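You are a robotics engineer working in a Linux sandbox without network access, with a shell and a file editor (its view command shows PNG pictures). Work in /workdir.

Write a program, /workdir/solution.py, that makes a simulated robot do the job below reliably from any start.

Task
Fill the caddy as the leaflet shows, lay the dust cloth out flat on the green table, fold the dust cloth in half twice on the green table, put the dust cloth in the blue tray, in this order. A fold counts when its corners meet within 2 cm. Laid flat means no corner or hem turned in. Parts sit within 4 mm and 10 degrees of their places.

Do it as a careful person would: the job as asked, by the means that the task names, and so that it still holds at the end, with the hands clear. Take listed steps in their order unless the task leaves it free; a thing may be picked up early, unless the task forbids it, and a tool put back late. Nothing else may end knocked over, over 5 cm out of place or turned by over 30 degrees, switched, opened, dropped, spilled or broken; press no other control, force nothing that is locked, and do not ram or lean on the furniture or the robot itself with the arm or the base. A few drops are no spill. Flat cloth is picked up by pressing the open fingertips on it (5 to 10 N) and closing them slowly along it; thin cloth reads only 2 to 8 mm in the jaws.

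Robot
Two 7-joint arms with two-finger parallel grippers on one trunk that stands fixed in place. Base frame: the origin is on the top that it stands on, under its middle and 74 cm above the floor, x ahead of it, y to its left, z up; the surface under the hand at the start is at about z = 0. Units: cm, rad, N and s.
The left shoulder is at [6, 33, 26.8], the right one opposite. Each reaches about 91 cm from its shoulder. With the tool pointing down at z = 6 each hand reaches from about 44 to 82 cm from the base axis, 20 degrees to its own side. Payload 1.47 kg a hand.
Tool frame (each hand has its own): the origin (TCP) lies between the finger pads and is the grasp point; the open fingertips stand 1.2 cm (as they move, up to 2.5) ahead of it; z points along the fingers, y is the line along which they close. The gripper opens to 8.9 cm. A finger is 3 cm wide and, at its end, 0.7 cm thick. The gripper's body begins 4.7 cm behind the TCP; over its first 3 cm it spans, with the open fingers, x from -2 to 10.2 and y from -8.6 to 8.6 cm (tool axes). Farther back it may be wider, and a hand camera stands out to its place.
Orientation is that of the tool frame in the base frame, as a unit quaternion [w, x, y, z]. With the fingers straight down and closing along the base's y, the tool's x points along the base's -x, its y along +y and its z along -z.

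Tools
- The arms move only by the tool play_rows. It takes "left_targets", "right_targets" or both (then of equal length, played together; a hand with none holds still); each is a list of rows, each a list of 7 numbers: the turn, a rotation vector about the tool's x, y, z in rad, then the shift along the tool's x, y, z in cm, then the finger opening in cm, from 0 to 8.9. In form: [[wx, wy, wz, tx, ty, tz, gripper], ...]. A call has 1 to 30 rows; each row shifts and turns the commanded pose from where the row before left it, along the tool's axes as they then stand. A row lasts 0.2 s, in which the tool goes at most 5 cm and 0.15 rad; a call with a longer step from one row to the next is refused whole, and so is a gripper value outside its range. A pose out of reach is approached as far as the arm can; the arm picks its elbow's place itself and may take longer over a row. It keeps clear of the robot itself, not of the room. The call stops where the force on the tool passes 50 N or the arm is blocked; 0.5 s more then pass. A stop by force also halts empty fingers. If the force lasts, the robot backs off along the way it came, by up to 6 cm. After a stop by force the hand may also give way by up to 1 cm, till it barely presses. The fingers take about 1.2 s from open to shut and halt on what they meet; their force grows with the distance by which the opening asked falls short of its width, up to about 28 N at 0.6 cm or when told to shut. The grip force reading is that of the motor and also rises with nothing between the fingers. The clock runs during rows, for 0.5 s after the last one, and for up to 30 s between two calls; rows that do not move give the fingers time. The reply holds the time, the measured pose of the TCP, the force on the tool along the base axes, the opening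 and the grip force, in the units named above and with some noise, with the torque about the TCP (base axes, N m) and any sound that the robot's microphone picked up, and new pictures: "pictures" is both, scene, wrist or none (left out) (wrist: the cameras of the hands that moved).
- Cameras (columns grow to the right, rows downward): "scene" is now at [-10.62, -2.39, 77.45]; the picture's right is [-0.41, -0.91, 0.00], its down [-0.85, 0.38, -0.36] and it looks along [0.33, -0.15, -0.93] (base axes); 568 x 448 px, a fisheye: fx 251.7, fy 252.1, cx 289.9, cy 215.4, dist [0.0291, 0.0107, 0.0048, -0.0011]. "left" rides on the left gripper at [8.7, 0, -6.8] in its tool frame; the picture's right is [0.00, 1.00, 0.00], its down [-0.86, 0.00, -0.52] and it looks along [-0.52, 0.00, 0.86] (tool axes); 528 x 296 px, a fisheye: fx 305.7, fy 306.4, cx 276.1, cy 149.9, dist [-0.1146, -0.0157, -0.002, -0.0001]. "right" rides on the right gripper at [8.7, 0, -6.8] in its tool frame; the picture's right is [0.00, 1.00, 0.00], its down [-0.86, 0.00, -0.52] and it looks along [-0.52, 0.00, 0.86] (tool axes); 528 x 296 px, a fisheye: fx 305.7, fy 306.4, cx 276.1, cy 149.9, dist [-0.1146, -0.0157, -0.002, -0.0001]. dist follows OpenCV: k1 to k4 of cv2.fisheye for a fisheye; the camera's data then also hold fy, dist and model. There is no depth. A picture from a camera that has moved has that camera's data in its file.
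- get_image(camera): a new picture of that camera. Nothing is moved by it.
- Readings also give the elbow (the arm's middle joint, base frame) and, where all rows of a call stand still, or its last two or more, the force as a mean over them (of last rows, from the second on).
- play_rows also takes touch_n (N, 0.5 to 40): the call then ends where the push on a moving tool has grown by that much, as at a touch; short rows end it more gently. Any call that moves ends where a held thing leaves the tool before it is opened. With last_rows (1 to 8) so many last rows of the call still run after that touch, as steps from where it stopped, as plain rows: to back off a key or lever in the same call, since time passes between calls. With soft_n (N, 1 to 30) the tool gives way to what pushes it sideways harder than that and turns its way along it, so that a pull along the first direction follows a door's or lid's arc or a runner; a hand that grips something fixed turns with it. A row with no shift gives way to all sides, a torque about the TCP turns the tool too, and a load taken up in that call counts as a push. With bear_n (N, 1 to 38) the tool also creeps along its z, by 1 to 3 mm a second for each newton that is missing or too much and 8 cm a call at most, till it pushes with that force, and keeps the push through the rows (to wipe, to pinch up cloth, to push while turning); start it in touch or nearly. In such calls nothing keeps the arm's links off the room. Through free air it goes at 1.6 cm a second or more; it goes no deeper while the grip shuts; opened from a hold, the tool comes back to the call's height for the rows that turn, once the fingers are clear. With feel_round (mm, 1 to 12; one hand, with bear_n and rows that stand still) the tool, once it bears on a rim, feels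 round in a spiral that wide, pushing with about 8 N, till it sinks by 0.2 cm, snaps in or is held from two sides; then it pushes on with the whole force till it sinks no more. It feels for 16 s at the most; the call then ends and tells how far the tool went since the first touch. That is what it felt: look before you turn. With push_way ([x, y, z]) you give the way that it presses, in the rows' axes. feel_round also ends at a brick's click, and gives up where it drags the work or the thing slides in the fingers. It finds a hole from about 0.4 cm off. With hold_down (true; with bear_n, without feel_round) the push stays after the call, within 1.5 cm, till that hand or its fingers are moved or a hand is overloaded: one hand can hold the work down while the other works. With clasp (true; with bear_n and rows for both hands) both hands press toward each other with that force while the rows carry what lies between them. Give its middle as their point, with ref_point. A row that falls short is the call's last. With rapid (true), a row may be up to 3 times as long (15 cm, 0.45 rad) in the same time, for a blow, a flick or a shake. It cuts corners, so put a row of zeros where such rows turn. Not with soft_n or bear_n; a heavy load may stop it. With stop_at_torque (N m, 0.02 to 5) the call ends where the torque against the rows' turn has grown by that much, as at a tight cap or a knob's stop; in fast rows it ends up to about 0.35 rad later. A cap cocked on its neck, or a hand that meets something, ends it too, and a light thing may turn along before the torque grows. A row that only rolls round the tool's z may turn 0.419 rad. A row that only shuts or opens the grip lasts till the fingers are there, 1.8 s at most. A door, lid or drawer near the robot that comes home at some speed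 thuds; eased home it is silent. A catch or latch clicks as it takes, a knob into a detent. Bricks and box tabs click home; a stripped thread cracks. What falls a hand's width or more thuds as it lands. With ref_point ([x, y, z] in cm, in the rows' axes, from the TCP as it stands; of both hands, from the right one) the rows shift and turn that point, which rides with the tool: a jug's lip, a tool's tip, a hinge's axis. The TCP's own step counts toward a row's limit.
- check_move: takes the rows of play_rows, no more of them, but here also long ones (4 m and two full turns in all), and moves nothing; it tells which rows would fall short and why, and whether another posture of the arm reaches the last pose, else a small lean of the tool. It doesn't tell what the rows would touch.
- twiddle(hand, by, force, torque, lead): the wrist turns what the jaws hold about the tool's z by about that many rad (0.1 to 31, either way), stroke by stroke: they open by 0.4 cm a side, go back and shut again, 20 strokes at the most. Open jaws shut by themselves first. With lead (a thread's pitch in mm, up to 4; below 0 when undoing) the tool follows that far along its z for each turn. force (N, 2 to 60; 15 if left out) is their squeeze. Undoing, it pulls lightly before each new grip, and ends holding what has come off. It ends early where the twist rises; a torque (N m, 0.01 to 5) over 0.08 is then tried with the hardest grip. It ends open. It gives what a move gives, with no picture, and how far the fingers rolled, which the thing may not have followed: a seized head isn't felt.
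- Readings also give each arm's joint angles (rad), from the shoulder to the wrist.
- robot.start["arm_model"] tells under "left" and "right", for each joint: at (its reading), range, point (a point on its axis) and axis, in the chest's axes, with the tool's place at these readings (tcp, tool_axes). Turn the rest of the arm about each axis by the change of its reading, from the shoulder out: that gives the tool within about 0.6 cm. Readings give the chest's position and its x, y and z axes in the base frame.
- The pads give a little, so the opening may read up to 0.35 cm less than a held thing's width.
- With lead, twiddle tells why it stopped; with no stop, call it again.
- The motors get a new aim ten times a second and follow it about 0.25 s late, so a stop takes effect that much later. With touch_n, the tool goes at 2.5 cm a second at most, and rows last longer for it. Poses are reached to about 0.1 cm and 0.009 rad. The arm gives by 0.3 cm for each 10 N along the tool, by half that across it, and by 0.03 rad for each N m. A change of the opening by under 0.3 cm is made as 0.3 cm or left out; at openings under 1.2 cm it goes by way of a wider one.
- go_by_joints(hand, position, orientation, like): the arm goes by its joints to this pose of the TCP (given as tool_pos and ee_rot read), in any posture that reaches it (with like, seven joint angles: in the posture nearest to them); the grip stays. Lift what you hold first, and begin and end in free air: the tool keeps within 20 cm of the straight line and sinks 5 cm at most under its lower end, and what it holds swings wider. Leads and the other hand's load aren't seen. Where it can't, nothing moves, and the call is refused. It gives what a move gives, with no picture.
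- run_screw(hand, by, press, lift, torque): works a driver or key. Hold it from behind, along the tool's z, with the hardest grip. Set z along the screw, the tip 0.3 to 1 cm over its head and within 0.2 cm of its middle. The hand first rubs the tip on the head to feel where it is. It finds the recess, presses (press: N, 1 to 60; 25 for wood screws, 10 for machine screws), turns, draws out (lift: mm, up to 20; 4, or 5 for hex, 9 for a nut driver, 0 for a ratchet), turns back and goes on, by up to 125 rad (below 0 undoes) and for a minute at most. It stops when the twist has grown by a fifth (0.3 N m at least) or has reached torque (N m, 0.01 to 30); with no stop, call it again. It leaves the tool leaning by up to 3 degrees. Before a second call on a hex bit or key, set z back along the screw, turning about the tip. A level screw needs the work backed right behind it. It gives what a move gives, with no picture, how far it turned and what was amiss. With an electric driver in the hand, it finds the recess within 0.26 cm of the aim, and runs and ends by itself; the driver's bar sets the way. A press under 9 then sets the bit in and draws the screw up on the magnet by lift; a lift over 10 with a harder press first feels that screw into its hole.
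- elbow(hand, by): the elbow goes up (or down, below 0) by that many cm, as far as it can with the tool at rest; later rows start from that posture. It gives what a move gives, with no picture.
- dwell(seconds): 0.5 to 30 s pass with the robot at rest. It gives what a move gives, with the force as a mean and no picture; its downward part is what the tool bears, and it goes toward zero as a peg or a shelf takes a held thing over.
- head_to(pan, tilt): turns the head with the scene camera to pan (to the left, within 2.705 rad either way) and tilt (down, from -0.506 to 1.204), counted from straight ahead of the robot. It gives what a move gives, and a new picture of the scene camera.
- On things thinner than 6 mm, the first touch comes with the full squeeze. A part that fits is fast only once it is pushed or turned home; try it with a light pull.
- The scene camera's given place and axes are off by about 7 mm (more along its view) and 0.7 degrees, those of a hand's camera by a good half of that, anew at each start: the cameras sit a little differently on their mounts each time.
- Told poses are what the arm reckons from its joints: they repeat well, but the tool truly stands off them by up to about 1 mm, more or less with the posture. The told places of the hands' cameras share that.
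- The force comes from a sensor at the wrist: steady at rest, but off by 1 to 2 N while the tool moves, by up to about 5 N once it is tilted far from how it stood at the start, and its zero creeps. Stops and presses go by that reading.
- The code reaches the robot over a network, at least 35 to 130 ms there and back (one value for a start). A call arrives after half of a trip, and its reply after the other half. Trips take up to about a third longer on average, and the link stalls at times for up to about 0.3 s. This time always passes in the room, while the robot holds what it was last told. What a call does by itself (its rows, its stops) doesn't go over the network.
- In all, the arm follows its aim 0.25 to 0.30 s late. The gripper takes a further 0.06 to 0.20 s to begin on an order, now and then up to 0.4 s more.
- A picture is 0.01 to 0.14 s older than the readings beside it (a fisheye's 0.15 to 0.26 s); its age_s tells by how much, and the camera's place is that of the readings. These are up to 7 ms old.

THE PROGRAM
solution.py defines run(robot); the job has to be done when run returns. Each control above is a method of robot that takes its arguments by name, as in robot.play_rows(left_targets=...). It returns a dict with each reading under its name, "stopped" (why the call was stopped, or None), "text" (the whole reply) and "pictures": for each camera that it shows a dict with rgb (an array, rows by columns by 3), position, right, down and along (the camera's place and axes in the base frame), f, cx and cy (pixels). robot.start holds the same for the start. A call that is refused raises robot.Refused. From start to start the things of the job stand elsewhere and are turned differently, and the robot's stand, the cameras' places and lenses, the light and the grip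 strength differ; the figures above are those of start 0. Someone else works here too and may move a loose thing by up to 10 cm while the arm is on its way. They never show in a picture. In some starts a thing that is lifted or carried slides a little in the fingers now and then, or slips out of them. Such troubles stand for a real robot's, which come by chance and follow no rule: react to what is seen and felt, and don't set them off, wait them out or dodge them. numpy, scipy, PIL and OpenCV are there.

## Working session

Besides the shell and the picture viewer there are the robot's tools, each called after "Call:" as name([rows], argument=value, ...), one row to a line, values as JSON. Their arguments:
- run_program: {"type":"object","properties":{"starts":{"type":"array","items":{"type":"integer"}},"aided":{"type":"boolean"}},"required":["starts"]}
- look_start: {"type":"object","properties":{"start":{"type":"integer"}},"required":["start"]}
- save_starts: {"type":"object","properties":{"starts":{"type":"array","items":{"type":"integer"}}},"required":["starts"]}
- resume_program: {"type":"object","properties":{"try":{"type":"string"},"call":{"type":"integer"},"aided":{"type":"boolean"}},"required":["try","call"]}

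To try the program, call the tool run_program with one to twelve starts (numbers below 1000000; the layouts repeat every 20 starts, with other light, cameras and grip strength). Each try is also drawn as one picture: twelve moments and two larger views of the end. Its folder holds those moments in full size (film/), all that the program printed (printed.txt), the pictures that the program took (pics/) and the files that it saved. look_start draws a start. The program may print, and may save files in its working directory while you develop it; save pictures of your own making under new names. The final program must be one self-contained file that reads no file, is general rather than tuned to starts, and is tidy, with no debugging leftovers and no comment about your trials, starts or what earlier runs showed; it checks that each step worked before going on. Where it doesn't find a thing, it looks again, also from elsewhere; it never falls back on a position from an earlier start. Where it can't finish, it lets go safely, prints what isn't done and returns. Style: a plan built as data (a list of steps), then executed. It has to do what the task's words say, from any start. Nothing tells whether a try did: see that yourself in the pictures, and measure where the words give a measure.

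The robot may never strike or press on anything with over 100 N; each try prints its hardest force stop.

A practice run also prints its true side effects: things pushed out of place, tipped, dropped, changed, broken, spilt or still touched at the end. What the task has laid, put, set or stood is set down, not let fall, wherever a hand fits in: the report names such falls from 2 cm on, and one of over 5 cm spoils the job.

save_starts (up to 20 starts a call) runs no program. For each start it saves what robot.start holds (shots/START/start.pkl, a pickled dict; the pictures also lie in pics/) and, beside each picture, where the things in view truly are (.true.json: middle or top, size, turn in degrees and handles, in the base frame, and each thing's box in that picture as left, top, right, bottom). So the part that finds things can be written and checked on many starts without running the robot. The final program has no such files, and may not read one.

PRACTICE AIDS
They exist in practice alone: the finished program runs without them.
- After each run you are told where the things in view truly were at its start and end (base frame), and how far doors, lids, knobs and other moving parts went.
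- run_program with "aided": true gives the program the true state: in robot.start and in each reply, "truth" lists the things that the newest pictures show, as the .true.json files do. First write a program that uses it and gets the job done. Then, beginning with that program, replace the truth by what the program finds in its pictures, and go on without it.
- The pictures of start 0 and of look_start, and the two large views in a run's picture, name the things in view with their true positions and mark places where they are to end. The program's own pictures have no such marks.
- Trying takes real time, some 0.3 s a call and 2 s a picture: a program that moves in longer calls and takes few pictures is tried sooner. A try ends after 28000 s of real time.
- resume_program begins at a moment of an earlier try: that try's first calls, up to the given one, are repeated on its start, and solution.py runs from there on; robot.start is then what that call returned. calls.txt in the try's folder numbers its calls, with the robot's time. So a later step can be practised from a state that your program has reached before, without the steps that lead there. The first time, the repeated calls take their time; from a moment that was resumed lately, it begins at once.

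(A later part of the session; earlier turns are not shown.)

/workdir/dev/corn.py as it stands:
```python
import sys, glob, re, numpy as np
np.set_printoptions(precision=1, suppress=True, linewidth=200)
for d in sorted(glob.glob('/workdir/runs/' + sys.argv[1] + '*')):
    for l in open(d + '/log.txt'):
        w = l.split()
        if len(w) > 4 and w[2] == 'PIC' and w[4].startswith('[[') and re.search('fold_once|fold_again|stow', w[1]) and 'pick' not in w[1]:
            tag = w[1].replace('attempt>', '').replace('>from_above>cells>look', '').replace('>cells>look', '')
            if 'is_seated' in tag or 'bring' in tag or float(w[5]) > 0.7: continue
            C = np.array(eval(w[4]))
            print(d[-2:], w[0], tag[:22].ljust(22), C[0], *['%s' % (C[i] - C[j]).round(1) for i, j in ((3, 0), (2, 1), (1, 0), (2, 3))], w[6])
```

```bash
cd /workdir; cat src/f_cloth.py src/e_tray.py
```

```text
# ---------------------------------------------------------------- seeing the cloth

LONG, SHORT = 44.5, 31.0
HALO = 0.7  # by so much the cloth looks larger than it is


def cloth_cells(view, points, table):
    """At which of a table of points cloth is seen: warmer than the table, but neither wood nor a white arm."""
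    rgb = cv2.GaussianBlur(view.colours(points), (0, 0), 0.8)
    (red, yellow), (table_red, table_yellow) = tints(rgb), table
    with np.errstate(invalid='ignore'):
        return (red - table_red > 0.12) & (np.abs(yellow - table_yellow - 0.02) < 0.13) & (rgb[..., 1] > 45)


def outline_of(cells, grid):
    """The outline of the largest patch of cells, counter-clockwise in steps of 2 mm, or None."""
    cells = cv2.morphologyEx(cells.astype(np.uint8), cv2.MORPH_CLOSE, np.ones((3, 3)))
    contours = cv2.findContours(cells, cv2.RETR_EXTERNAL, cv2.CHAIN_APPROX_NONE)[0]
    largest = max(contours, key=cv2.contourArea, default=None)
    if largest is None or cv2.contourArea(largest) * grid.cell ** 2 < 12:
        return None
    points = largest[:, 0, ::-1] * grid.cell + grid.origin
    if cv2.contourArea(points.astype(np.float32), oriented=True) < 0:
        points = points[::-1]
    points = gaussian_filter1d(points, 1.0, axis=0, mode='wrap')
    along = np.concatenate([[0], np.cumsum(norm(np.diff(points, axis=0)))])
    return np.stack([np.interp(np.arange(0, along[-1], 0.2), along, points[:, i]) for i in (0, 1)], 1)


def tips_of(outline):
    """The points that stick out of an outline: (how much like a corner, place, outward heading), best first."""
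    def wedge(reach):
        back, ahead = np.roll(outline, reach, 0) - outline, np.roll(outline, -reach, 0) - outline
        return np.degrees(np.arctan2(cross(ahead, back), (ahead * back).sum(1))) % 360, back, ahead

    angles = np.array([wedge(reach)[0] for reach in (6, 12, 20)])
    _, back, ahead = wedge(15)
    sharpness = angles.mean(0)
    tips = []
    for i in np.flatnonzero(sharpness < 140):
        if sharpness[i] <= np.take(sharpness, range(i - 10, i + 11), mode='wrap').min():
            likeness = 1 - np.abs(angles[:, i] - (98, 90, 88)).mean() / 45
            tips.append((likeness, outline[i], heading(-back[i] / norm(back[i]) - ahead[i] / norm(ahead[i]))))
    return sorted(tips, key=lambda tip: -tip[0])


def is_covered(view, tip, outward):
    """Whether the hem of another layer shows, as a dark line, across the cloth behind a tip."""
    back, across = np.meshgrid(np.arange(4, 15, 0.08), np.linspace(-2.5, 2.5, 40), indexing='ij')
    for turn in range(40, 141, 2):
        xy = tip - back[..., None] * unit(outward) + across[..., None] * unit(outward + turn)
        light = np.log(view.colours(np.insert(xy, 2, 0.4, axis=-1))[..., 1] + 6)
        if np.nan_to_num(np.median(gaussian_filter1d(light, 1.5, axis=0, order=2), 1)).max() > 0.008:
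            return True
    return False


def area(outline):
    return cv2.contourArea(outline.astype(np.float32))


def farthest(outline, way):
    return outline[np.argmax(outline @ unit(way))]


class Sheet:
    """The rectangle that an outline comes nearest to.  Its way is the heading of the sides that run outward."""

    def __init__(self, outline):
        self.outline = outline
        self.way = nearest(cv2.minAreaRect(outline.astype(np.float32))[2], 0, 90)
        for _ in range(2):
            local = np.stack([outline @ unit(self.way), outline @ unit(self.way + 90)], 1)
            low, high = local.min(0), local.max(0)
            side = np.argmin(np.hstack([local - low, high - local]), 1)
            slopes = [np.polyfit(local[side == i, 1 - i % 2], local[side == i, i % 2], 1)[0] * (1 if i % 2 else -1)
                      for i in range(4) if np.sum(side == i) > 10]
            self.way += math.degrees(np.median(slopes))
        local = np.stack([outline @ unit(self.way), outline @ unit(self.way + 90)], 1)
        near, right, far, left = (np.median(local[side == i, i % 2]) if np.any(side == i) else 0 for i in range(4))
        self.middle = unit(self.way) * (near + far) / 2 + unit(self.way + 90) * (right + left) / 2
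        self.depth, self.width = far - near - HALO, left - right - HALO
        outside = np.max(np.hstack([(near, right) - local, local - (far, left)]), 1)
        self.flaw = np.abs(outside).max()

    def point(self, out, across):
        return self.middle + unit(self.way) * out + unit(self.way + 90) * across

    def measures(self, depth, width, slack, flaw):
        return abs(self.depth - depth) < slack and abs(self.width - width) < slack and self.flaw < flaw


# ---------------------------------------------------------------- handling the cloth

PINCH_OPENING, PINCH_INSET = 5.6, 3.6


class Cloth:
    """Looking at the cloth, pinching it and dragging it."""

    def __init__(self, arms, caddy, tray):
        self.arms, self.caddy, self.tray = arms, caddy, tray
        self.outward = {LEFT: 0.0, RIGHT: 0.0}
        self.view, self.table_tints, self.handled = None, {}, False

    @property
    def edge(self):
        return self.tray.far_edge

    @property
    def centre(self):
        """The y of the middle of the free part of the table, between the tray and the caddy."""
        caddy_side = self.caddy.where[1] + np.abs(frame(self.caddy.where)[1, :2]) @ CADDY_HALF
        return float(np.clip((self.tray.where[1] - TRAY_HALF[0] + caddy_side + 5) / 2, -7.5, 2))

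    def cells(self, camera, grid, z=0.3, margin=0.6):
        """The cells of the table on which a camera now sees cloth."""
        x, y = np.moveaxis(grid.xy, -1, 0)
        on_table = (x > 6) & (x < self.edge - margin) & (y < self.tray.left_edge - 2)
        self.view = self.arms.look(camera)
        if camera not in self.table_tints:
            self.table_tints[camera] = table_tint(self.view)
        return cloth_cells(self.view, grid.points(z), self.table_tints[camera]) & on_table

    def overview(self):
        """The outline as the head shows it, without the sliver of floor that it may place on the table's edge."""
        grid = Grid(6, 60, -60, 48, 0.25)
        cells = self.cells('scene', grid, margin=1.5).astype(np.uint8)
        brink = grid.xy[..., 0] > self.edge - 3.5
        cells[brink] = cv2.morphologyEx(cells, cv2.MORPH_OPEN, np.ones((9, 1)), borderValue=0)[brink]
        outline = outline_of(cells, grid)
        if outline is None:
            raise Trouble('the cloth is not in view')
        return outline

    def from_above(self, hand, xy, z, height=0.3):
        """The outline as a hand's camera shows it from above a place."""
        self.arms.go(self.arms.raised(14, hand), {hand: pose((max(xy[0] + 0.3 * (32 - z), 28), xy[1]), z, 180, (21, 0))},
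                     opening={hand: WIDE_OPEN}, rest=1)
        grid = Grid.around(xy, min(0.8 * z, 32), 0.12)
        outline = outline_of(self.cells(hand, grid, height), grid)
        if outline is None:
            raise Trouble('the cloth is not where it was')
        return outline

    def aside(self, *hands):
        raised = {hand: pose(p, p[2], p[3], p[4:] / 2) for hand, p in self.arms.raised(20, *hands).items()}
        self.arms.go(raised, {hand: ASIDE[hand] for hand in hands})

    def room(self, p):
        """The least gap between a pinching hand and the things on the table."""
        points = to_base(p, hand_outline(PINCH_OPENING))
        return min(self.caddy.room(points), gap_to_box(points, self.tray.where, TRAY_HALF, TRAY_TOP).min())

    def pinch_pose(self, hand, tip, outward, later=None):
        """The pose for pinching a tip along its heading; with later, one that can then be turned to that heading."""
        xy = tip - unit(outward) * PINCH_INSET
        middle = azimuth(hand, xy) + 180

        def strain(p):
            turned = 0 if later is None else abs(p[3] + nearest(later - outward, 0) - 180)
            return max(abs(p[3] - middle), turned) + 200 * (self.room(p) < 1)

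        return min((pose(xy, 3.2, nearest(outward + turn, middle)) for turn in (-90, 90)), key=strain)

    def can_pinch(self, hand, tip, outward):
        p = self.pinch_pose(hand, tip, outward)
        return 21 < norm(p[:2] - SHOULDER[hand]) < 69 and norm(p[:2]) > 17 and self.room(p) > 1

    def holds(self, hand):
        return self.arms.opening[hand] == 0 and self.arms.width(hand) > 0.08

    def squeeze(self, poses):
        """Press open fingers on the cloth and close them slowly; whether all of them then hold it."""
        arms = self.arms
        arms.go({hand: at_height(p, 9) for hand, p in poses.items()}, {hand: at_height(p, 6.5) for hand, p in poses.items()})
        arms.move(poses, step=0.5, touch_n=6)
        openings = [PINCH_OPENING] * 2 + list(np.linspace(PINCH_OPENING, 0, 7))
        arms.opening.update({hand: 0 for hand in poses})
        arms.play({hand: [[0] * 6 + [float(opening)] for opening in openings] for hand in poses}, bear_n=7)
        return min(map(arms.width, poses)) > 0.195

    def look_at_tip(self, hand, tip, outward, later=None):
        """The place and the heading of a tip as seen from close by, or None if it is gone."""
        arms = self.arms
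        if not self.can_pinch(hand, tip, outward):
            return None
        hover = at_height(self.pinch_pose(hand, tip, outward, later), 13)
        arms.go(arms.raised(13, hand), {hand: at_height(hover, np.clip(arms.pose(hand)[2], 13, 20))}, {hand: hover},
                opening={hand: PINCH_OPENING}, rest=1)
        grid = Grid.around(tip, 14, 0.12)
        outline = outline_of(self.cells(hand, grid), grid)
        if outline is None or norm(outline - tip).min() > 3:
            return None
        tips = [t for t in tips_of(outline) if norm(t[1] - tip) < 4.5 and abs(nearest(t[2] - outward, 0)) < 60]
        if tips:
            return max(tips, key=lambda t: t[0] - norm(t[1] - tip) / 4)[1:]
        return farthest(outline[norm(outline - tip) < 3.5], outward), outward

    def pinch_tip(self, hand, tip, outward, later=None):
        """Pinch a tip of the cloth; False if it is gone or won't be caught."""
        for _ in range(3):
            seen = self.look_at_tip(hand, tip, outward, later)
            if seen is None:
                break
            tip, outward = seen
            low = self.pinch_pose(hand, tip, outward, later)
            self.outward[hand] = outward - low[3]
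            if self.squeeze({hand: low}):
                return True
            self.let_go(hand)
        return False

    def let_go(self, *hands):
        self.arms.fingers({hand: PINCH_OPENING for hand in hands})
        self.arms.move(self.arms.raised(14, *hands))

    def drag(self, starts, goals, yaws):
        """Press the closed fingers of both hands on the cloth and slide it over the table."""
        arms = self.arms

        def at(places, z):
            return {hand: upright(hand, places[hand], z, yaws[hand]) for hand in SIDE}

        arms.go(arms.raised(12, LEFT, RIGHT), at(starts, 10), at(starts, 2.4), opening={LEFT: 0, RIGHT: 0})
        arms.move(at(starts, 0.6), step=0.5, touch_n=4)
        arms.move(opening={LEFT: 0, RIGHT: 0}, rest=3, bear_n=4)
        pressed = {hand: to_base(arms.pose(hand), UP * -2.6)[2] for hand in SIDE}
        arms.move({hand: upright(hand, goals[hand], pressed[hand], yaws[hand]) for hand in SIDE}, step=0.6, bear_n=4)
        arms.go(arms.raised(5, LEFT, RIGHT), arms.raised(14, LEFT, RIGHT), step=2.5)

    def take_up(self):
        """Pinch the cloth; gives the hand that holds it.

        A heap is taken by a tip.  Once handled, the cloth may be folded, and only falls open if taken by its middle.
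        """
        for attempt in range(3 * self.handled, 8):
            middle = self.overview().mean(0)
            hand = RIGHT if middle[1] < 5 else LEFT
            self.aside(OTHER[hand])
            outline = self.from_above(hand, middle, 30)
            tips = [tip[1:] for tip in tips_of(outline) if self.can_pinch(hand, *tip[1:])]
            if tips and attempt < 3:
                caught = self.pinch_tip(hand, *tips[attempt % len(tips)])
            else:
                self.arms.fingers({hand: PINCH_OPENING})
                caught = self.squeeze({hand: upright(hand, outline.mean(0), 0.6, 180 + 40 * (attempt % 3 - 1))})
            if caught:
                self.handled = True
                return hand
            self.let_go(hand)
            self.aside(hand)
        raise Trouble('the cloth could not be pinched')

    def set_down(self):
        """Put down what the hands still hold of the cloth, on the free part of the table, and take them aside."""
        arms = self.arms
        arms.fingers(dict(arms.opening), rest=3)
        holder = next((hand for hand in (RIGHT, LEFT) if self.holds(hand)), None)
        for hand in SIDE:
            if hand != holder:
                self.let_go(hand)
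                self.aside(hand)
        if holder is not None:
            over = easy_pose(holder, (34, -12), 48)
            arms.move(arms.raised(30, holder), {holder: over}, {holder: at_height(over, 7)}, step=3)
            self.let_go(holder)
            self.aside(holder)

    def make_room(self):
        """Get the cloth off the tray, if it has fallen there, and slide the tray aside."""
        self.set_down()
        for _ in range(3):
            self.tray.locate()
            self.aside(LEFT)
            outline = np.insert(self.overview(), 2, 0, axis=1)
            if gap_to_box(outline, self.tray.where, TRAY_HALF, TRAY_TOP).min() > -0.5:
                self.tray.slide_aside()
                self.aside(LEFT)
                return
            self.take_up()
            self.set_down()
        raise Trouble('the cloth could not be got off the tray')

# ---------------------------------------------------------------- the tray

TRAY_HALF, TRAY_TOP, TRAY_FLOOR, TRAY_WALL = np.array([12.0, 15.5]), 3.5, 0.4, 0.5
ASIDE = {LEFT: pose((30, 42), 30, 195), RIGHT: pose((30, -48), 32, 155)}


def tray_shape(camera):
    return box_edges(camera, TRAY_HALF, TRAY_TOP)


def tray_pattern(u, v):
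    outside = np.maximum(np.abs(u) - TRAY_HALF[0], np.abs(v) - TRAY_HALF[1])
    return np.where((outside < 2.5) & (outside > -2.5), (outside < 0) * 1.0, np.nan)


def tints(rgb):
    """How red and how yellow each colour is, whatever its brightness."""
    logs = np.log(rgb + 6)
    return logs[..., 0] - logs[..., 1], logs[..., 1] - logs[..., 2]


def table_tint(view):
    """The tints of the table, which is the greenest large surface that isn't blue or yellow."""
    rgb = view.colours(Grid(8, 48, -45, 40, 0.5).points(0))
    red, yellow = tints(rgb)
    plain = (rgb[..., 1] > 50) & (yellow > 0) & (yellow < 0.4)
    if plain.sum() < 50:
        raise Trouble('the table is not in view')
    green = plain & (red < np.percentile(red[plain], 12) + 0.06)
    return np.median(red[green]), np.median(yellow[green])


def table_edge(view, start, way, tray):
    """How far the table reaches along a way from the points of a line on it."""
    steps = np.arange(0, 26, 0.1)
    points = start[:, None] + steps[:, None] * way
    slopes = gaussian_filter1d(np.log(view.colours(points) + 6), 2, axis=1, order=1)
    slopes[gap_to_box(points, tray, TRAY_HALF + 3, TRAY_TOP) < 0] = np.nan
    slopes = np.ma.median(np.ma.masked_invalid(slopes), 0).filled(0)
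    change = norm(slopes - slopes.mean(1, keepdims=True)) + 0.1 * np.abs(slopes.mean(1))
    first = np.argmax(change > 0.5 * change.max())
    return start[0] @ way + steps[first + np.argmax(change[first:first + 8])]


class Tray:
    """The left hand slides the tray out of the way to make room for the cloth, and back."""

    def __init__(self, arms):
        self.arms = arms
        self.where = self.home = None
        self.far_edge = self.left_edge = None

    def search(self, views):
        likeness, where = best_place(views, Grid(10, 56, -25, 50, 0.5), TRAY_TOP - 1, blueness, tray_pattern, 23, range(0, 180, 3))
        return where if likeness > 0.35 else None

    def locate(self):
        """Find the tray from above, trying one place after another."""
        spots = [(27, 12), (30, 28), (30, -4)]
        for xy in spots if self.where is None else [self.where[:2] - (5, 0)] + spots:
            self.arms.rise(LEFT, 20)
            self.arms.go({LEFT: pose((max(xy[0], 27), xy[1]), 38, 180, (22, 0))}, rest=1)
            view = self.arms.look(LEFT)
            rough = self.search([view])
            if rough is not None:
                where, (share,), _ = fit_shape([view], tray_shape, blueness, rough, (5, 5, 0, 20, 0, 0), (1.5, 0.8, 0.5))
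                if share > 0.4:
                    self.where = where
                    return view
        raise Trouble('the tray was not found')

    def calibrate(self):
        """See the tray from three sides, which shows how the camera sits on the hand, and find the table's edges."""
        for _ in range(3):
            views = [self.locate()]
            for turn in (-70, 0, 70):
                yaw = 175 + turn
                self.arms.go({LEFT: pose(np.maximum(self.where[:2], (29, -99)) - unit(yaw) * 2, 34, yaw, unit(yaw) * -12)}, rest=1)
                views.append(self.arms.look(LEFT))
            where, shares, mount = fit_shape(views, tray_shape, blueness, self.where, (5, 5, 0, 20, 0, 0),
                                             (1.3, 0.8, 0.5, 0.3), np.zeros(6))
            if min(shares) > 0.4:
                self.where = self.home = where
                self.arms.mount[LEFT] = mount
                return
        raise Trouble('the tray could not be measured')

    def find_edges(self):
        self.arms.go({LEFT: pose((44, 22), 36, 180, (24, 0))}, rest=1)
        view = self.arms.look(LEFT)
        self.far_edge = table_edge(view, np.linspace((40, -10, 0), (40, 36, 0), 46), np.array([1, 0, 0]), self.where)
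        self.left_edge = table_edge(view, np.linspace((20, 34, 0), (self.far_edge - 1, 34, 0), 40), np.array([0, 1, 0]), self.where)

    def slide(self, goal):
        """Slide the tray by its right wall, by way of the middle of the table, clear of the arm's foot."""
        arms = self.arms
        for _ in range(5):
            self.locate()
            yaw = nearest(self.where[3], goal[3], 180)
            if norm((self.where - goal)[:2]) < 1.5 and abs(yaw - goal[3]) < 4:
                return
            start = pose(self.where, 0, yaw)
            lane = self.lane()
            path = [goal] if abs((start - goal)[1]) < 4 else [pose((lane, start[1]), 0, 90), pose((lane, goal[1]), 0, 90), goal]
            wall = pose(to_base(start, (TRAY_WALL / 2 - TRAY_HALF[0], 0, 0)), TRAY_TOP + 0.4, yaw + 90)
            arms.go({LEFT: at_height(wall, 10)}, opening={LEFT: 3.0})
            if arms.move({LEFT: wall}, step=0.5, touch_n=6):
                arms.fingers({LEFT: 0})
                if arms.width(LEFT) > 0.1:
                    arms.move(*[{LEFT: carried(wall, start, p)} for p in path], step=0.5, touch_n=14)
                arms.fingers({LEFT: 3.0})
            arms.rise(LEFT, 12)
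            self.where = goal
        raise Trouble('the tray could not be moved')

    def measure(self):
        self.arms.reading = self.arms.robot.head_to(pan=0, tilt=1.05)
        self.calibrate()
        self.find_edges()

    def lane(self):
        return min(33.0, self.far_edge - 16.0)

    def slide_aside(self):
        self.slide(pose((self.lane(), min(self.left_edge - 8, 42)), 0, 90))

    def slide_to_packet(self):
        self.slide(pose((self.lane(), 26.5), 0, 90))

    def slide_home(self):
        if self.home is not None:
            self.slide(pose(self.home, 0, nearest(self.home[3], 90, 180)))
```

```bash
cd /workdir; cat src/g_spread.py; python3 dev/corn.py 058 | cut -c1-170
```

```text
# ---------------------------------------------------------------- laying the cloth flat

DIAGONAL_SPAN, EDGE_SPAN = 52.0, 38.5
DIP, ABOVE_THE_VIEW = 7.0, 35.0


def lowest_change(high, low, xy, way):
    """The ray to the lowest point that the cloth comes to between two level views of a place, or None."""
    def upright_plane(places):
        return np.concatenate([xy + places[..., 1:] * unit(way + 90), places[..., :1]], -1)

    grid = Grid(-2, 36, -17, 17, 0.15)
    gain = np.median((high.rgb + 1) / (low.rgb + 1))
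    old, new = (np.minimum(np.nan_to_num(view.colours(upright_plane(grid.xy))) * factor, 235 * min(gain, 1))
                for view, factor in ((high, 1), (low, gain)))
    old, new = (cv2.GaussianBlur(colours, (0, 0), 1.0) for colours in (old, new))
    outline = outline_of((norm(new - old) > 0.2 * high.rgb.mean()) & (redness(new) > -10), grid)
    if outline is None:
        return None
    return low.place, upright_plane(outline[outline[:, 0] < outline[:, 0].min() + 0.3].mean(0)) - low.place


class Spreader:
    """Finds the corners of the cloth by letting it hang, and lays it out by those of a long edge."""

    def __init__(self, cloth):
        self.cloth, self.arms = cloth, cloth.arms
        self.span, self.outward, self.changer = None, 90, RIGHT

    def apart(self, x, z, span=None):
        """Both hands with their corners pointing outward, as far as the wrists allow."""
        poses = {}
        for hand, side in SIDE.items():
            xy = (x, self.cloth.centre + side * (span or self.span - 1) / 2)
            tip, middle = self.cloth.outward[hand], azimuth(hand, xy) + 180
            yaw = 180 + side * 90 if tip is None else nearest(side * self.outward - tip, 180)
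            poses[hand] = upright(hand, xy, z, np.clip(yaw, middle - 135, middle + 135))
        return poses

    def stretch(self, x, z, outward, least, most):
        """Hold the cloth up between the hands and draw them apart till it is taut; False if one of them loses it."""
        arms = self.arms
        self.outward = outward
        if arms.move(arms.raised(16, LEFT, RIGHT), self.apart(x, z, least), step=3, rest=1):
            arms.move(self.apart(x, z, most), step=0.5, touch_n=2.5)
            self.span = norm((arms.pose(LEFT) - arms.pose(RIGHT))[:2])
            return all(map(self.cloth.holds, SIDE))
        return False

    def find_lowest(self, hand, plumb):
        """The lowest point of the hanging cloth, seen from two sides as it is let down and lifted again, or None."""
        arms, holder = self.arms, OTHER[hand]
        heights, rays = [arms.pose(holder), shifted(arms.pose(holder), z=-DIP)], []
        for way, order in ((180 + SIDE[hand] * 45, 1), (180 + SIDE[hand] * 95, -1)):
            arms.go({hand: pose(plumb - unit(way) * 18, 23, way, unit(way) * 52)}, opening={hand: WIDE_OPEN}, rest=2)
            views = [arms.look(hand)]
            arms.go({holder: heights[::order][1]}, step=1.5, rest=3)
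            views.append(arms.look(hand))
            rays.append(lowest_change(*views[::order], plumb, way))
        if not any(rays):
            return np.append(plumb, ABOVE_THE_VIEW)
        if not all(rays):
            return None
        tip, miss = meeting_point(rays)
        return tip + UP * DIP if miss < 1.2 and norm(tip[:2] - plumb) < 15 else None

    def catch_lowest(self, holder, top):
        """Let the cloth hang from one hand; the other takes its lowest point, which is a corner, by its faces."""
        arms, cloth, hand = self.arms, self.cloth, OTHER[holder]
        plumb, side = np.array([cloth.edge - 15, cloth.centre]), SIDE[hand]
        out = azimuth(holder, plumb)
        arms.go(arms.raised(30, holder))
        for twist, turn in ((70, 80), (35, 80), (100, 60), (55, 55), (85, 80), (20, 70)):
            arms.go({holder: fingertips(plumb, top, out + 180 + side * twist, unit(out) * 55)}, step=3.5)
            tip = self.find_lowest(hand, plumb)
            if not cloth.holds(holder):
                break
            if tip is None:
                continue
            lift = np.clip(19 - tip[2], 36 - top, 66 - top)
            top += lift
            if tip[2] > 29:
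                continue
            way = 180 + side * turn
            grip = pose(tip[:2] + unit(way) * 0.5, max(tip[2] + lift + 2.6, 14), way, unit(way) * 80)
            arms.go({hand: shifted(grip, unit(way) * -13), holder: shifted(arms.pose(holder), z=lift)}, step=3)
            arms.go({hand: grip}, step=2)
            arms.fingers({hand: 0})
            if cloth.holds(hand):
                cloth.outward[hand] = None
                arms.go({hand: shifted(grip, (0, side * 8), 4),
                         holder: pose(plumb - (2, side * 13), grip[2] + 14, 180 + side * 20)}, step=3)
                return
            arms.go({hand: shifted(grip, unit(way) * -14)}, opening={hand: WIDE_OPEN})
        raise Trouble('the hanging corner of the cloth could not be caught')

    def change_over(self):
        """Laid down by its diagonal, the cloth shows two flaps; one hand changes over to the tip of the upper one.

        Gives the hand that keeps its corner.
        """
        arms, cloth = self.arms, self.cloth
        arms.go(self.apart(22, 28), self.apart(19, 25), step=2, rest=3)
        arms.go(self.apart(26, 19), self.apart(cloth.edge - 5, 4), step=2, rest=1)
        tips = {hand: (tip, outward) for _, tip, outward in reversed(tips_of(cloth.overview())) for hand in SIDE
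                if tip[0] < cloth.edge - 16 and abs(norm(tip - arms.pose(OTHER[hand])[:2]) - 41) < 5}
        hand = next(iter(tips)) if len(tips) == 1 else self.changer
        keeper = self.changer = OTHER[hand]
        cloth.let_go(hand)
        if hand in tips:
            arms.go({keeper: shifted(arms.pose(keeper), (-2, -SIDE[keeper] * 5), 1)}, step=2)
            seen = cloth.look_at_tip(hand, *tips[hand], SIDE[hand] * 135)
            if seen is not None and not is_covered(cloth.view, *seen) and cloth.pinch_tip(hand, *seen, SIDE[hand] * 135):
                self.changer = hand
        return keeper

    def take_long_edge(self):
        """Pass the cloth from corner to corner till the hands hold its diagonal, and from that get to a long edge."""
        arms, cloth = self.arms, self.cloth
        holder, too_short = cloth.take_up(), 0
        for attempt in range(8):
            self.catch_lowest(holder, 66 if attempt else 62)
            holder = OTHER[holder]
            if attempt and self.stretch(34, 28, 90, 34, DIAGONAL_SPAN):
                if self.span < DIAGONAL_SPAN - 4:
                    too_short += 1
                else:
                    holder = self.change_over()
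                    if cloth.holds(OTHER[holder]) and self.stretch(40, 32, 135, 28, 46) and abs(self.span - EDGE_SPAN - 1) < 5:
                        return
            if all(map(cloth.holds, SIDE)):
                arms.go(self.apart(34, 28, 25), step=3)
            elif not cloth.holds(holder):
                holder = OTHER[holder]
            if too_short == 3 or not cloth.holds(holder):
                break
            cloth.let_go(OTHER[holder])
            cloth.aside(OTHER[holder])
        raise Trouble('the hands did not get to the ends of a long edge')

    def lay_inward(self):
        """Draw the hanging cloth in over the table's edge, which smooths its free corners."""
        edge = self.cloth.edge
        self.arms.go(self.apart(edge + 6, 32), self.apart(edge + 6, 9), step=3, rest=2)
        self.arms.go(self.apart(edge - 4, 5.5), self.apart(edge - 26, 2.5), self.apart(edge - 30, 0.6), step=2)
        self.cloth.let_go(LEFT, RIGHT)

    def lay_outward(self):
        """Take the cloth by its far corners and lay it anew; let go beyond the table's edge, they fall open."""
        arms, cloth = self.arms, self.cloth
        cloth.aside(LEFT, RIGHT)
        outline = cloth.overview()
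        if area(outline) < 0.72 * LONG * SHORT or abs(norm(farthest(outline, 45) - farthest(outline, -45)) - LONG) > 4:
            raise Trouble('the cloth has not come open')
        for hand, side in SIDE.items():
            if not any(cloth.pinch_tip(hand, farthest(cloth.overview(), side * 45), side * 45) for _ in range(2)):
                raise Trouble('a far corner of the cloth could not be pinched')
        if not self.stretch(40, 32, 45, 28, 46) or abs(self.span - EDGE_SPAN) > 4.5:
            raise Trouble('the hands do not hold a long edge of the cloth')
        arms.go(self.apart(18, 32.5), step=3, rest=4)
        arms.go(self.apart(20, 28.5), self.apart(28, 21.5), self.apart(46, 4.5), self.apart(cloth.edge + 2.5, 1.4), step=2)
        cloth.let_go(LEFT, RIGHT)

    def smooth(self):
        """Drag the cloth in by its near corners till it lies square and wholly on the table."""
        cloth = self.cloth
        self.arms.go(self.arms.raised(14, RIGHT), {RIGHT: pose((44, -34), 26, 180)})
        outline = cloth.from_above(LEFT, (cloth.edge - 16, cloth.centre), 47)
        starts = {hand: farthest(outline, side * 135) - unit(side * 135) * 3.2 for hand, side in SIDE.items()}
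        span = norm(starts[LEFT] - starts[RIGHT])
        goals = {hand: (cloth.edge - SHORT, cloth.centre + side * (span / 2 + 0.1)) for hand, side in SIDE.items()}
        self.arms.go({LEFT: upright(LEFT, starts[LEFT], 16, 135)})
        cloth.drag(starts, goals, {LEFT: 135, RIGHT: 225})

    def is_flat(self):
        cloth = self.cloth
        cloth.aside(RIGHT)
        return Sheet(cloth.from_above(LEFT, (cloth.edge - 17, cloth.centre), 47)).measures(SHORT, LONG, 1.0, 1.05)

    def lay_flat(self):
        self.take_long_edge()
        self.lay_inward()
        for _ in range(3):
            if self.is_flat():
                return
            self.lay_outward()
            self.smooth()
        if not self.is_flat():
            raise Trouble('the cloth does not lie flat')
33 300 fold_once>inspect      [ 21.2 -15.8   0.1] [1.4 0.1 0. ] [1.1 1.4 0. ] [31.5  0.7  0. ] [31.2  2.   0. ] 1.9
33 314 fold_again>free_end    [ 49.8 -12.1   0.1] [-0.7  0.3  0.2] [ 0.1  0.9 -2.5] [-16.7   2.1  14.5] [-15.9   2.7  11.8] 14.6
33 315 fold_again>free_end    [ 49.8 -12.1   0.1] [-0.7  0.3  0.2] [ 0.1  0.9 -2.5] [-16.7   2.1  14.5] [-15.9   2.7  11.8] 14.6
33 321 fold_again>inspect     [ 50.7 -11.9   0.1] [-0.7  0.4  0.2] [ 1.1  1.4 -1.1] [-1.3  0.9  1.3] [0.5 1.9 0. ] 2.2
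33 331 stow>slide_to_packet>s [ 56.6 -11.5  -1.2] [-0.3  0.4  1. ] [ 0.8  1.4 -1.5] [-0.7  0.9  2.1] [ 0.4  1.9 -0.4] 2.3
33 343 stow>slide_to_packet>s [ 56.6 -11.5  -1.2] [-0.3  0.4  1. ] [ 0.8  1.4 -1.5] [-0.7  0.9  2.1] [ 0.4  1.9 -0.4] 2.3
33 355 stow>inspect           [22.5 21.6  0.5] [-0.4 -3.7  0.1] [ 0.1 -1.5 -0.7] [ 0.7 -3.1  0.8] [ 1.2 -0.9  0. ] 5.1
33 593 fold_once>inspect      [ 21.5 -15.4   0.4] [-0.2 -0.2 -0.3] [ 0.1  0.1 -0.2] [30.9  0.2 -0.1] [31.2  0.5  0. ] 1.0
33 607 fold_again>free_end    [ 49.1 -12.4   0.1] [0.3 0.  0.5] [ 0.1 -0.2 -0.2] [-16.    1.8  14. ] [-16.2   1.6  13.3] 14.1
33 608 fold_again>free_end    [ 49.1 -12.4   0.1] [0.3 0.  0.5] [ 0.1 -0.2 -0.2] [-16.    1.8  14. ] [-16.2   1.6  13.3] 14.1
33 614 fold_again>inspect     [ 49.2 -12.4   0.1] [ 0.3 -0.1  0.1] [ 0.  -0.2 -0.2] [-0.4  0.2  0.6] [-0.7  0.1  0.3] 1.8
33 624 stow>slide_to_packet>s [ 55.8 -11.   -1.4] [1. 0. 1.] [ 0.  -0.1 -0.3] [0.3 0.1 1.7] [-0.7  0.   0.4] 1.8
33 634 stow>slide_to_packet>s [ 55.8 -11.   -1.4] [1. 0. 1.] [ 0.  -0.1 -0.3] [0.3 0.1 1.7] [-0.7  0.   0.4] 1.8
33 644 stow>slide_to_packet>s [ 55.8 -11.   -1.4] [1. 0. 1.] [ 0.  -0.1 -0.3] [0.3 0.1 1.7] [-0.7  0.   0.4] 1.8
33 656 stow>inspect           [22.7 18.1  0.5] [-0.1 -0.5  0.2] [-0.3 -0.4 -0.3] [-0.2  1.   0.6] [-0.4  1.1  0.1] 2.2
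40 348 fold_once>inspect      [ 21.3 -15.6   0.3] [-0.2 -0.2 -0.2] [ 0.4  0.1 -0.2] [30.9  0.   0. ] [31.5  0.3  0. ] 1.0
40 362 fold_again>free_end    [ 49.4 -10.3   0.1] [0.6 0.4 0.7] [ 0.1 -0.5 -0.6] [-16.   -0.2  14.1] [-16.5  -1.1  12.8] 14.6
40 363 fold_again>free_end    [ 49.4 -10.3   0.1] [0.6 0.4 0.7] [ 0.  -0.5 -0.6] [-16.   -0.2  14.1] [-16.6  -1.1  12.8] 14.6
40 369 fold_again>inspect     [ 49.4 -10.2   0.1] [0.7 0.3 0.1] [-0.2 -0.4 -0.6] [-0.1  0.6  0.8] [-1.  -0.1  0.1] 2.2
40 379 stow>slide_to_packet>s [ 56.3 -11.2  -1. ] [1.  0.3 0.6] [-0.3 -0.4 -0.6] [0.3 0.6 1.5] [-1.  -0.1  0.3] 2.2
40 388 stow>slide_to_packet>s [ 56.3 -11.2  -1. ] [1.  0.3 0.6] [-0.3 -0.4 -0.6] [0.3 0.6 1.5] [-1.  -0.1  0.3] 2.2
40 400 stow>inspect           [21.6 18.8  0.5] [ 0.1 -0.7  0.2] [-0.3 -0.3 -0.4] [0.3 0.5 0.7] [-0.1  0.9  0.1] 2.0
42 336 fold_once>inspect      [ 21.6 -15.3   0.3] [-0.2 -0.2 -0.2] [-0.1  0.1 -0.3] [31.  -0.1  0.1] [31.1  0.2  0. ] 0.9
42 350 fold_again>free_end    [ 48.6 -13.6   0.1] [0.4 0.  0.2] [ 0.1  0.  -0.5] [-15.5   2.8  14.7] [-15.8   2.8  14. ] 14.8
42 351 fold_again>free_end    [ 48.6 -13.6   0.1] [0.4 0.  0.2] [ 0.1  0.  -0.5] [-15.5   2.8  14.7] [-15.8   2.8  14. ] 14.8
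42 357 fold_again>inspect     [ 49.3 -13.7   0.1] [0.5 0.  0.2] [ 0.  -0.1 -0.5] [-0.6  0.4  0.8] [-1.1  0.3  0.1] 2.4
42 367 stow>slide_to_packet>s [ 55.7 -11.2  -1.3] [0.9 0.1 0.4] [ 0.  -0.1 -0.6] [0.  0.5 2.1] [-0.9  0.3  1.1] 2.4
42 377 stow>slide_to_packet>s [ 55.7 -11.2  -1.3] [0.9 0.1 0.4] [ 0.  -0.1 -0.6] [0.  0.5 2.1] [-0.9  0.3  1.1] 2.4
42 389 stow>inspect           [22.1 18.3  0.5] [ 0.  -0.4  0.2] [-0.2 -0.2 -0.6] [0.3 1.1 0.9] [0.1 1.3 0.1] 2.8
49 379 fold_once>inspect      [ 21.4 -15.4   0.3] [-0.3 -0.2 -0.2] [ 0.2  0.1 -0.1] [30.7 -0.1 -0.1] [31.2  0.2  0. ] 1.1
49 393 fold_again>free_end    [ 50.  -11.3   0.1] [0.6 0.4 0.1] [ 0.1  0.  -0.3] [-16.8   0.8  13.9] [-17.3   0.4  13.5] 14.1
49 394 fold_again>free_end    [ 50.  -11.3   0.1] [0.6 0.4 0.1] [ 0.1  0.  -0.3] [-16.8   0.8  13.9] [-17.3   0.4  13.5] 14.1
49 400 fold_again>inspect     [ 50.6 -11.3   0.1] [0.7 0.4 0.1] [ 0.1  0.1 -0.2] [-0.7  0.1  0.5] [-1.3 -0.2  0.2] 2.5
49 410 stow>slide_to_packet>s [ 56.1 -10.9  -1. ] [0.9 0.4 0.4] [ 0.   0.1 -0.2] [-0.3  0.   1.4] [-1.2 -0.3  0.8] 2.5
49 422 stow>slide_to_packet>s [ 56.1 -10.9  -1. ] [0.9 0.4 0.4] [ 0.   0.1 -0.2] [-0.3  0.   1.4] [-1.2 -0.3  0.8] 2.5
49 434 stow>inspect           [22.5 18.3  0.5] [ 0.3 -0.7  0.1] [ 0.1 -0.2 -0.2] [-0.3  1.2  0.5] [-0.5  1.7  0.2] 3.0
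76 275 fold_once>inspect      [ 21.2 -15.8   0.3] [ 0.8  0.  -0.2] [ 0.9  1.  -0.5] [31.2  0.4  0.3] [31.3  1.4  0. ] 1.8
76 289 fold_again>free_end    [ 49.8 -12.6   0.1] [0.  0.3 0.2] [ 0.2  1.6 -2.1] [-16.7   2.   14.4] [-16.5   3.3  12.1] 14.5
76 290 fold_again>free_end    [ 49.8 -12.6   0.1] [0.  0.3 0.2] [ 0.1  1.6 -2.1] [-16.7   2.   14.4] [-16.6   3.3  12.1] 14.5
76 296 fold_again>inspect     [ 50.1 -12.6   0.1] [0.  0.3 0.2] [ 0.3  0.5 -0.4] [-0.5  0.5  0.7] [-0.2  0.7  0.1] 2.4
76 306 stow>slide_to_packet>s [ 56.1 -11.2  -1.3] [0.2 0.3 0.2] [ 0.1  0.6 -0.9] [0.1 0.4 1.9] [0.  0.7 0.8] 2.4
76 317 stow>slide_to_packet>s [ 56.1 -11.2  -1.3] [0.2 0.3 0.2] [ 0.1  0.6 -0.9] [0.1 0.4 1.9] [0.  0.7 0.8] 2.4
76 330 stow>inspect           [23.6 16.9  0.5] [ 0.  -0.1  0.1] [-0.2 -0.9 -0.5] [0.6 1.1 0.8] [0.4 0.3 0.2] 4.7
```

```bash
cd /workdir; ls runs | tail -30 | tr '\n' ' '; for d in runs/05[3-9]* runs/060*; do grep -h "measures" $d/res.txt 2>/dev/null | grep -v " x 4[345]\.\| x 3[0-9]\." | sed "s|^|$(basename $d) |" | cut -c1-170; done
```

```text
053_start26 053_start28 053_start36 054_start25 055_start41 055_start43 055_start46 055_start52 055_start55 055_start58 056_start60 056_start62 056_start67 056_start69 056_start73 056_start77 057_start33 057_start40 057_start42 057_start49 057_start66 057_start76 058_start33 058_start40 058_start42 058_start49 058_start66 058_start76 059_start76 060_start76 053_start21 n281 t529 measures True mid [37.2 -4.5] way -0.1 31.2 x 22.2 flaw 0.4 true sides [31.2, 31.2, 0.5, 0.5, 31.6, 30.8] open 0.52 top 0.9
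053_start25 n264 t502 measures True mid [37.3 -4.3] way -0.2 30.9 x 21.9 flaw 0.3 true sides [30.9, 31.5, 0.2, 0.7, 31.0, 31.4] open 0.52 top 0.8
053_start25 n284 t554 measures True mid [41.6 -0.4] way 0.3 14.9 x 21.8 flaw 0.5 true sides [0.5, 0.9, 0.4, 0.8, 0.6, 0.5] open 0.26 top 1.9
053_start25 n329 t661 measures False mid [34.2 27.3] way 0.6 23.2 x 15.9 flaw 1.9 true sides [2.6, 0.5, 16.2, 14.4, 14.2, 16.4] open 0.28 top 4.0
053_start25 n619 t1241 measures False mid [34.8 -1.6] way 2.7 30.2 x 42.4 flaw 2.9 true sides [29.9, 29.1, 41.5, 40.5, 48.1, 52.8] open 0.9 top 2.3
053_start26 n273 t483 measures False mid [31.4 -2. ] way -3.5 30.1 x 41.9 flaw 3.0 true sides [30.4, 25.5, 45.0, 41.5, 52.7, 50.1] open 0.91 top 3.5
053_start28 n291 t544 measures True mid [37.  -4.6] way -0.6 31.0 x 22.2 flaw 1.3 true sides [31.1, 31.5, 0.4, 0.5, 31.2, 31.4] open 0.52 top 0.9
053_start28 n312 t599 measures True mid [41.1 -1.2] way 1.7 14.9 x 22.0 flaw 0.5 true sides [0.3, 1.3, 0.5, 0.6, 0.7, 0.9] open 0.27 top 1.9
053_start28 n347 t694 measures False mid [34.6 28. ] way -7.7 22.6 x 16.7 flaw 3.3 true sides [1.0, 1.3, 16.6, 15.9, 16.3, 16.2] open 0.29 top 4.5
053_start28 n731 t1487 measures True mid [37.1 -4.8] way -0.5 31.1 x 22.2 flaw 1.1 true sides [31.3, 31.2, 0.6, 0.4, 31.4, 31.1] open 0.52 top 0.9
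053_start28 n752 t1542 measures True mid [40.7 -1.5] way 3.0 15.0 x 22.1 flaw 0.4 true sides [0.7, 0.9, 0.7, 0.4, 1.0, 0.5] open 0.27 top 1.9
053_start28 n787 t1634 measures True mid [33.5 27.3] way -1.3 21.4 x 15.6 flaw 1.4 true sides [1.7, 0.7, 14.4, 14.3, 14.7, 13.9] open 0.27 top 4.5
053_start36 n266 t524 measures True mid [36.8 -4.3] way -0.3 31.3 x 22.0 flaw 1.1 true sides [31.3, 31.6, 0.9, 0.6, 32.1, 30.8] open 0.52 top 2.2
054_start25 n3 t504 measures True mid [37.2 -4.3] way 0.0 30.9 x 22.0 flaw 0.3 true sides [30.9, 31.5, 0.2, 0.7, 31.0, 31.4] open 0.52 top 0.8
054_start25 n23 t564 measures True mid [44.1 -0.9] way -1.0 15.3 x 22.0 flaw 0.6 true sides [0.7, 1.0, 0.3, 0.6, 0.6, 1.0] open 0.27 top 1.8
058_start33 n300 t573 measures True mid [37.3 -4.5] way 0.2 31.3 x 22.1 flaw 1.2 true sides [31.5, 31.3, 1.8, 1.4, 32.7, 30.1] open 0.53 top 1.9
058_start33 n321 t633 measures True mid [42.5 -0.5] way 0.4 15.2 x 22.2 flaw 0.5 true sides [2.0, 2.0, 2.1, 0.8, 2.3, 1.3] open 0.25 top 2.2
058_start33 n355 t731 measures True mid [34.6 23.2] way -11.6 21.7 x 14.4 flaw 1.2 true sides [3.3, 1.5, 1.7, 3.7, 4.7, 1.4] open 0.26 top 5.1
058_start33 n546 t1095 measures False mid [35.7 -8.7] way 0.2 29.3 x 42.3 flaw 2.8 true sides [30.7, 24.2, 45.0, 42.5, 51.6, 51.5] open 0.9 top 3.5
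058_start33 n593 t1211 measures True mid [36.9 -4.4] way 0.5 30.9 x 22.1 flaw 1.4 true sides [30.9, 31.2, 0.2, 0.4, 31.0, 31.1] open 0.52 top 1.0
058_start33 n614 t1272 measures True mid [42.1 -1.2] way -2.8 15.1 x 21.8 flaw 0.6 true sides [0.7, 0.8, 0.3, 0.3, 0.6, 0.9] open 0.26 top 1.8
058_start33 n656 t1383 measures True mid [33.3 25.7] way -1.3 21.5 x 14.7 flaw 0.6 true sides [1.2, 1.2, 0.6, 0.5, 0.8, 1.6] open 0.27 top 2.2
058_start40 n348 t693 measures True mid [36.9 -4.6] way 0.5 31.1 x 22.0 flaw 0.5 true sides [30.9, 31.5, 0.5, 0.3, 31.3, 31.1] open 0.52 top 1.0
058_start40 n369 t754 measures True mid [41.5  0.7] way 2.4 15.2 x 21.9 flaw 0.6 true sides [1.0, 1.0, 0.7, 0.8, 0.4, 1.1] open 0.26 top 2.2
058_start40 n400 t838 measures True mid [33.1 25.5] way -3.7 21.6 x 14.7 flaw 0.5 true sides [0.9, 0.9, 0.6, 0.7, 0.4, 1.3] open 0.26 top 2.0
058_start42 n336 t688 measures True mid [37.  -4.4] way 0.5 31.0 x 22.1 flaw 0.4 true sides [31.0, 31.1, 0.3, 0.3, 30.9, 31.2] open 0.52 top 0.9
058_start42 n357 t750 measures True mid [42.1 -2.4] way -1.4 15.5 x 22.0 flaw 0.6 true sides [1.1, 1.1, 0.5, 0.5, 0.7, 1.3] open 0.27 top 2.4
058_start42 n389 t842 measures True mid [33.  25.8] way -0.1 21.6 x 14.8 flaw 1.1 true sides [1.5, 1.3, 0.7, 0.4, 1.0, 1.7] open 0.27 top 2.8
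058_start49 n379 t761 measures True mid [36.8 -4.6] way 0.4 30.9 x 22.1 flaw 1.2 true sides [30.7, 31.2, 0.2, 0.4, 30.9, 31.0] open 0.52 top 1.1
058_start49 n400 t824 measures True mid [42.9 -0.5] way 1.2 15.3 x 22.1 flaw 0.6 true sides [0.9, 1.3, 0.2, 0.8, 0.7, 1.5] open 0.26 top 2.5
058_start49 n434 t924 measures True mid [33.  26.1] way 2.4 21.7 x 14.8 flaw 0.9 true sides [1.3, 1.8, 0.3, 0.8, 1.1, 2.0] open 0.26 top 3.0
058_start76 n275 t551 measures True mid [37.  -4.4] way 0.3 31.6 x 22.3 flaw 1.1 true sides [31.2, 31.3, 1.4, 0.8, 32.1, 30.4] open 0.53 top 1.8
058_start76 n296 t613 measures True mid [42.6 -1. ] way -1.8 15.2 x 22.1 flaw 0.5 true sides [1.0, 0.7, 0.7, 0.4, 1.1, 0.7] open 0.26 top 2.4
058_start76 n330 t715 measures True mid [35.9 22.6] way -10.6 21.5 x 14.5 flaw 0.8 true sides [1.5, 0.5, 1.0, 0.1, 0.5, 1.5] open 0.25 top 4.7
```

```bash
cd /workdir; cat dev/spy.py; cat dev/res.sh; cat dev/lg.sh; cat dev/pics.py
```

```text
# ---- dev only
import sys, time, json, pickle, traceback
np.set_printoptions(precision=2, suppress=True, linewidth=200)
LOG = open('log.txt', 'w', buffering=1)
def log(*a): print(*a, file=LOG)
class Spy:
    def __init__(s, robot): s.r = robot; s.start = robot.start; s.n = 0; s.truth = robot.start.get('truth', []); s.t = 0; s.Refused = robot.Refused
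    def __getattr__(s, name):
        f = getattr(s.r, name)
        def call(**kw):
            r = f(**kw); s.n += 1
            if r.get('truth'): s.truth = r['truth']
            who = '>'.join(fr.name for fr in traceback.extract_stack()[:-1] if fr.name not in ('play', 'move', 'go', 'run', '<module>', 'call', 'wrapped', '<lambda>', '<genexpr>', 'real_run', 'step') and 'solution' in fr.filename)
            s.t = r.get('t', s.t)
            if name == 'get_image':
                c = [t for t in r.get('truth') or [] if t['name'] == 'dust cloth']
                log(s.n, who, 'PIC', kw['camera'], *([str(c[0].get('own_corners')).replace(' ', ''), c[0].get('lies_open'), c[0].get('top_z')] if c else [])); return r
            if name == 'head_to': log(s.n, who, 'HEAD '); return r
            if 'left_tool_pos' not in r: log(s.n, who, name, r['text'][:100]); return r
            a = Arms.__new__(Arms); a.reading = r
            hands = [h for h in (LEFT, RIGHT) if h + '_targets' in kw or kw.get('hand') == h]
            odd = [l[l.find("(row"):][:130] if "(row" in l else l[:150] for l in r['text'].split('\n') if any(w in l for w in ('out of reach', 'sound', 'fall short', 'felt', 'sank'))]
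            log(s.n, who, 't%.0f' % r['t'], *[f"{h[0]}{a.pose(h).round(1).tolist()} F{a.force(h).round(1).tolist()} w{a.width(h)} e{np.round(r[h+'_elbow']).astype(int).tolist()}".replace(' ', '').replace('F', ' F').replace('w', ' w').replace('e[', ' e[') for h in hands], (r['stopped'] or '').split(':')[-1][:42], *odd)
            return r
        return call
def trace(owner, *names):
    for name in names:
        def make(f, name):
            def wrapped(*a, **k):
                r = f(*a, **k); log('   =', name, *[x for x in a if isinstance(x, str)], str(r)[:300].replace('array', '').replace('\n', '')); return r
            return wrapped
        if isinstance(owner, dict): owner[name] = make(owner[name], name)
        else: setattr(owner, name, make(getattr(owner, name), name))
def truth(robot, tag='', cam='scene'):
    r = robot.get_image(camera=cam)
    for t in robot.truth:
        if t['name'] == 'dust cloth':
            log('   TRUTH', tag, t['own_corners'], 'open', t['lies_open'], 'top', t['top_z']); return np.array(t['own_corners'])

def corners(robot, cam='scene'):
    robot.get_image(camera=cam)
    t = [t for t in robot.truth if t['name'] == 'dust cloth'][0]
    return np.array(t['own_corners']), t
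def sides(C): return np.array([norm(C[i] - C[j]) for i, j in ((0,1),(2,3),(1,2),(0,3),(0,2),(1,3))]).round(1)
RES = open('res.txt', 'w', buffering=1)
def res(*a): print(*a, file=RES)
def report(robot, tag):
    C, t = corners(robot); res(tag, 'n', robot.n, sides(C), C.tolist(), t['lies_open'], t['top_z']); return C

def variant(options):
    import os
    f = '/workdir/my/counter'; k = int(open(f).read()) if os.path.exists(f) else 0
    open(f, 'w').write(str(k + 1)); res('variant', options[k % len(options)]); return options[k % len(options)]
#!/bin/bash
# res.sh run : short form of the notes of all starts of a run
for d in /workdir/runs/$1*; do echo "== ${d##*/}"; grep -vE "in the caddy|>> (measure|take the|lay the|make room)|find_lowest \[" $d/res.txt | sed 's/ t[0-9]* / /; s/Trouble//; s/pinch_tip/pt/; s/catch_lowest/catch/; s/true sides/T/; s/find_lowest None.*/lowest None/; s/measures/M/; s/ right/ R/; s/ left/ L/; s/True/ok/; s/False/NO/' | cut -c1-170 | awk '/!!|>>| M /{if(b)print b; b=""; print; next}{b=b $0 " | "}END{if(b)print b}'; done
#!/bin/bash
# lg.sh run from to
awk -v a=$2 -v b=$3 '$1>=a && $1<=b' /workdir/runs/${1/s/_start}/log.txt | sed 's/lay_flat>//; s/take_long_edge>//; s/>outline>look//; s/ e\[[^]]*\]//g; s/-0\.0/0/g; s/\.0\([],]\)/\1/g; s/the force on the tool changed by as much/TOUCH/' | cut -c1-${4:-220}
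# pics.py scale cols run:n,n,.. ... : montage of the pictures taken at (or last before) these calls -> my/a.png
import sys, glob, cv2, numpy as np
def pic_of(run, n):
    d = sorted(glob.glob(f'/workdir/runs/{run}' + ('' if '_' in run else '*')))[-1]
    calls = [int(l.split()[0]) for l in open(d + '/log.txt') if ' PIC ' in l or ' HEAD ' in l or (l.split()[1:2] == ['measure'] and 'w' not in l)]
    files = sorted(glob.glob(d + '/pics/*.png'), key=lambda f: int(f.split('/')[-1].split('_')[0]))
    files = files[len(files) - len(calls):]
    k = max(i for i, c in enumerate(calls) if c <= n)
    return files[k], calls[k]
def montage(ims, cols, scale=1, out='/workdir/my/a.png'):
    ims = [cv2.resize(i, None, fx=scale, fy=scale, interpolation=cv2.INTER_AREA) for i in ims]
    h, w = max(i.shape[0] for i in ims), max(i.shape[1] for i in ims)
    ims = [np.pad(i, ((0, h - i.shape[0]), (0, w - i.shape[1]), (0, 0))) for i in ims]
    while len(ims) % cols and len(ims) > cols: ims.append(ims[0] * 0)
    cv2.imwrite(out, np.vstack([np.hstack(ims[i:i + cols]) for i in range(0, len(ims), cols)]))
def label(im, t): cv2.putText(im, t, (3, 18), 0, .6, (0, 255, 255), 2); return im
def wanted(args): return [(a.split(':')[0].replace('s', '_start'), int(n)) for a in args for n in a.split(':')[1].split(',')]
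if __name__ == '__main__':
    ims = []
    for run, n in wanted(sys.argv[3:]):
        f, c = pic_of(run, n); im = cv2.imread(f)
        if 'scene' in f: im = im[40:336, 20:548]
        ims.append(label(im.copy(), f'{run[-7:]} {c} {f.split("_")[-1][0]}'))
    montage(ims, int(sys.argv[2]), float(sys.argv[1]))
```

```bash
cd /workdir; python3 dev/pics.py 1.0 3 058s33:300,593 058s76:275 058s49:379 058s40:348 053s28:291
```

```text
(no output)
```

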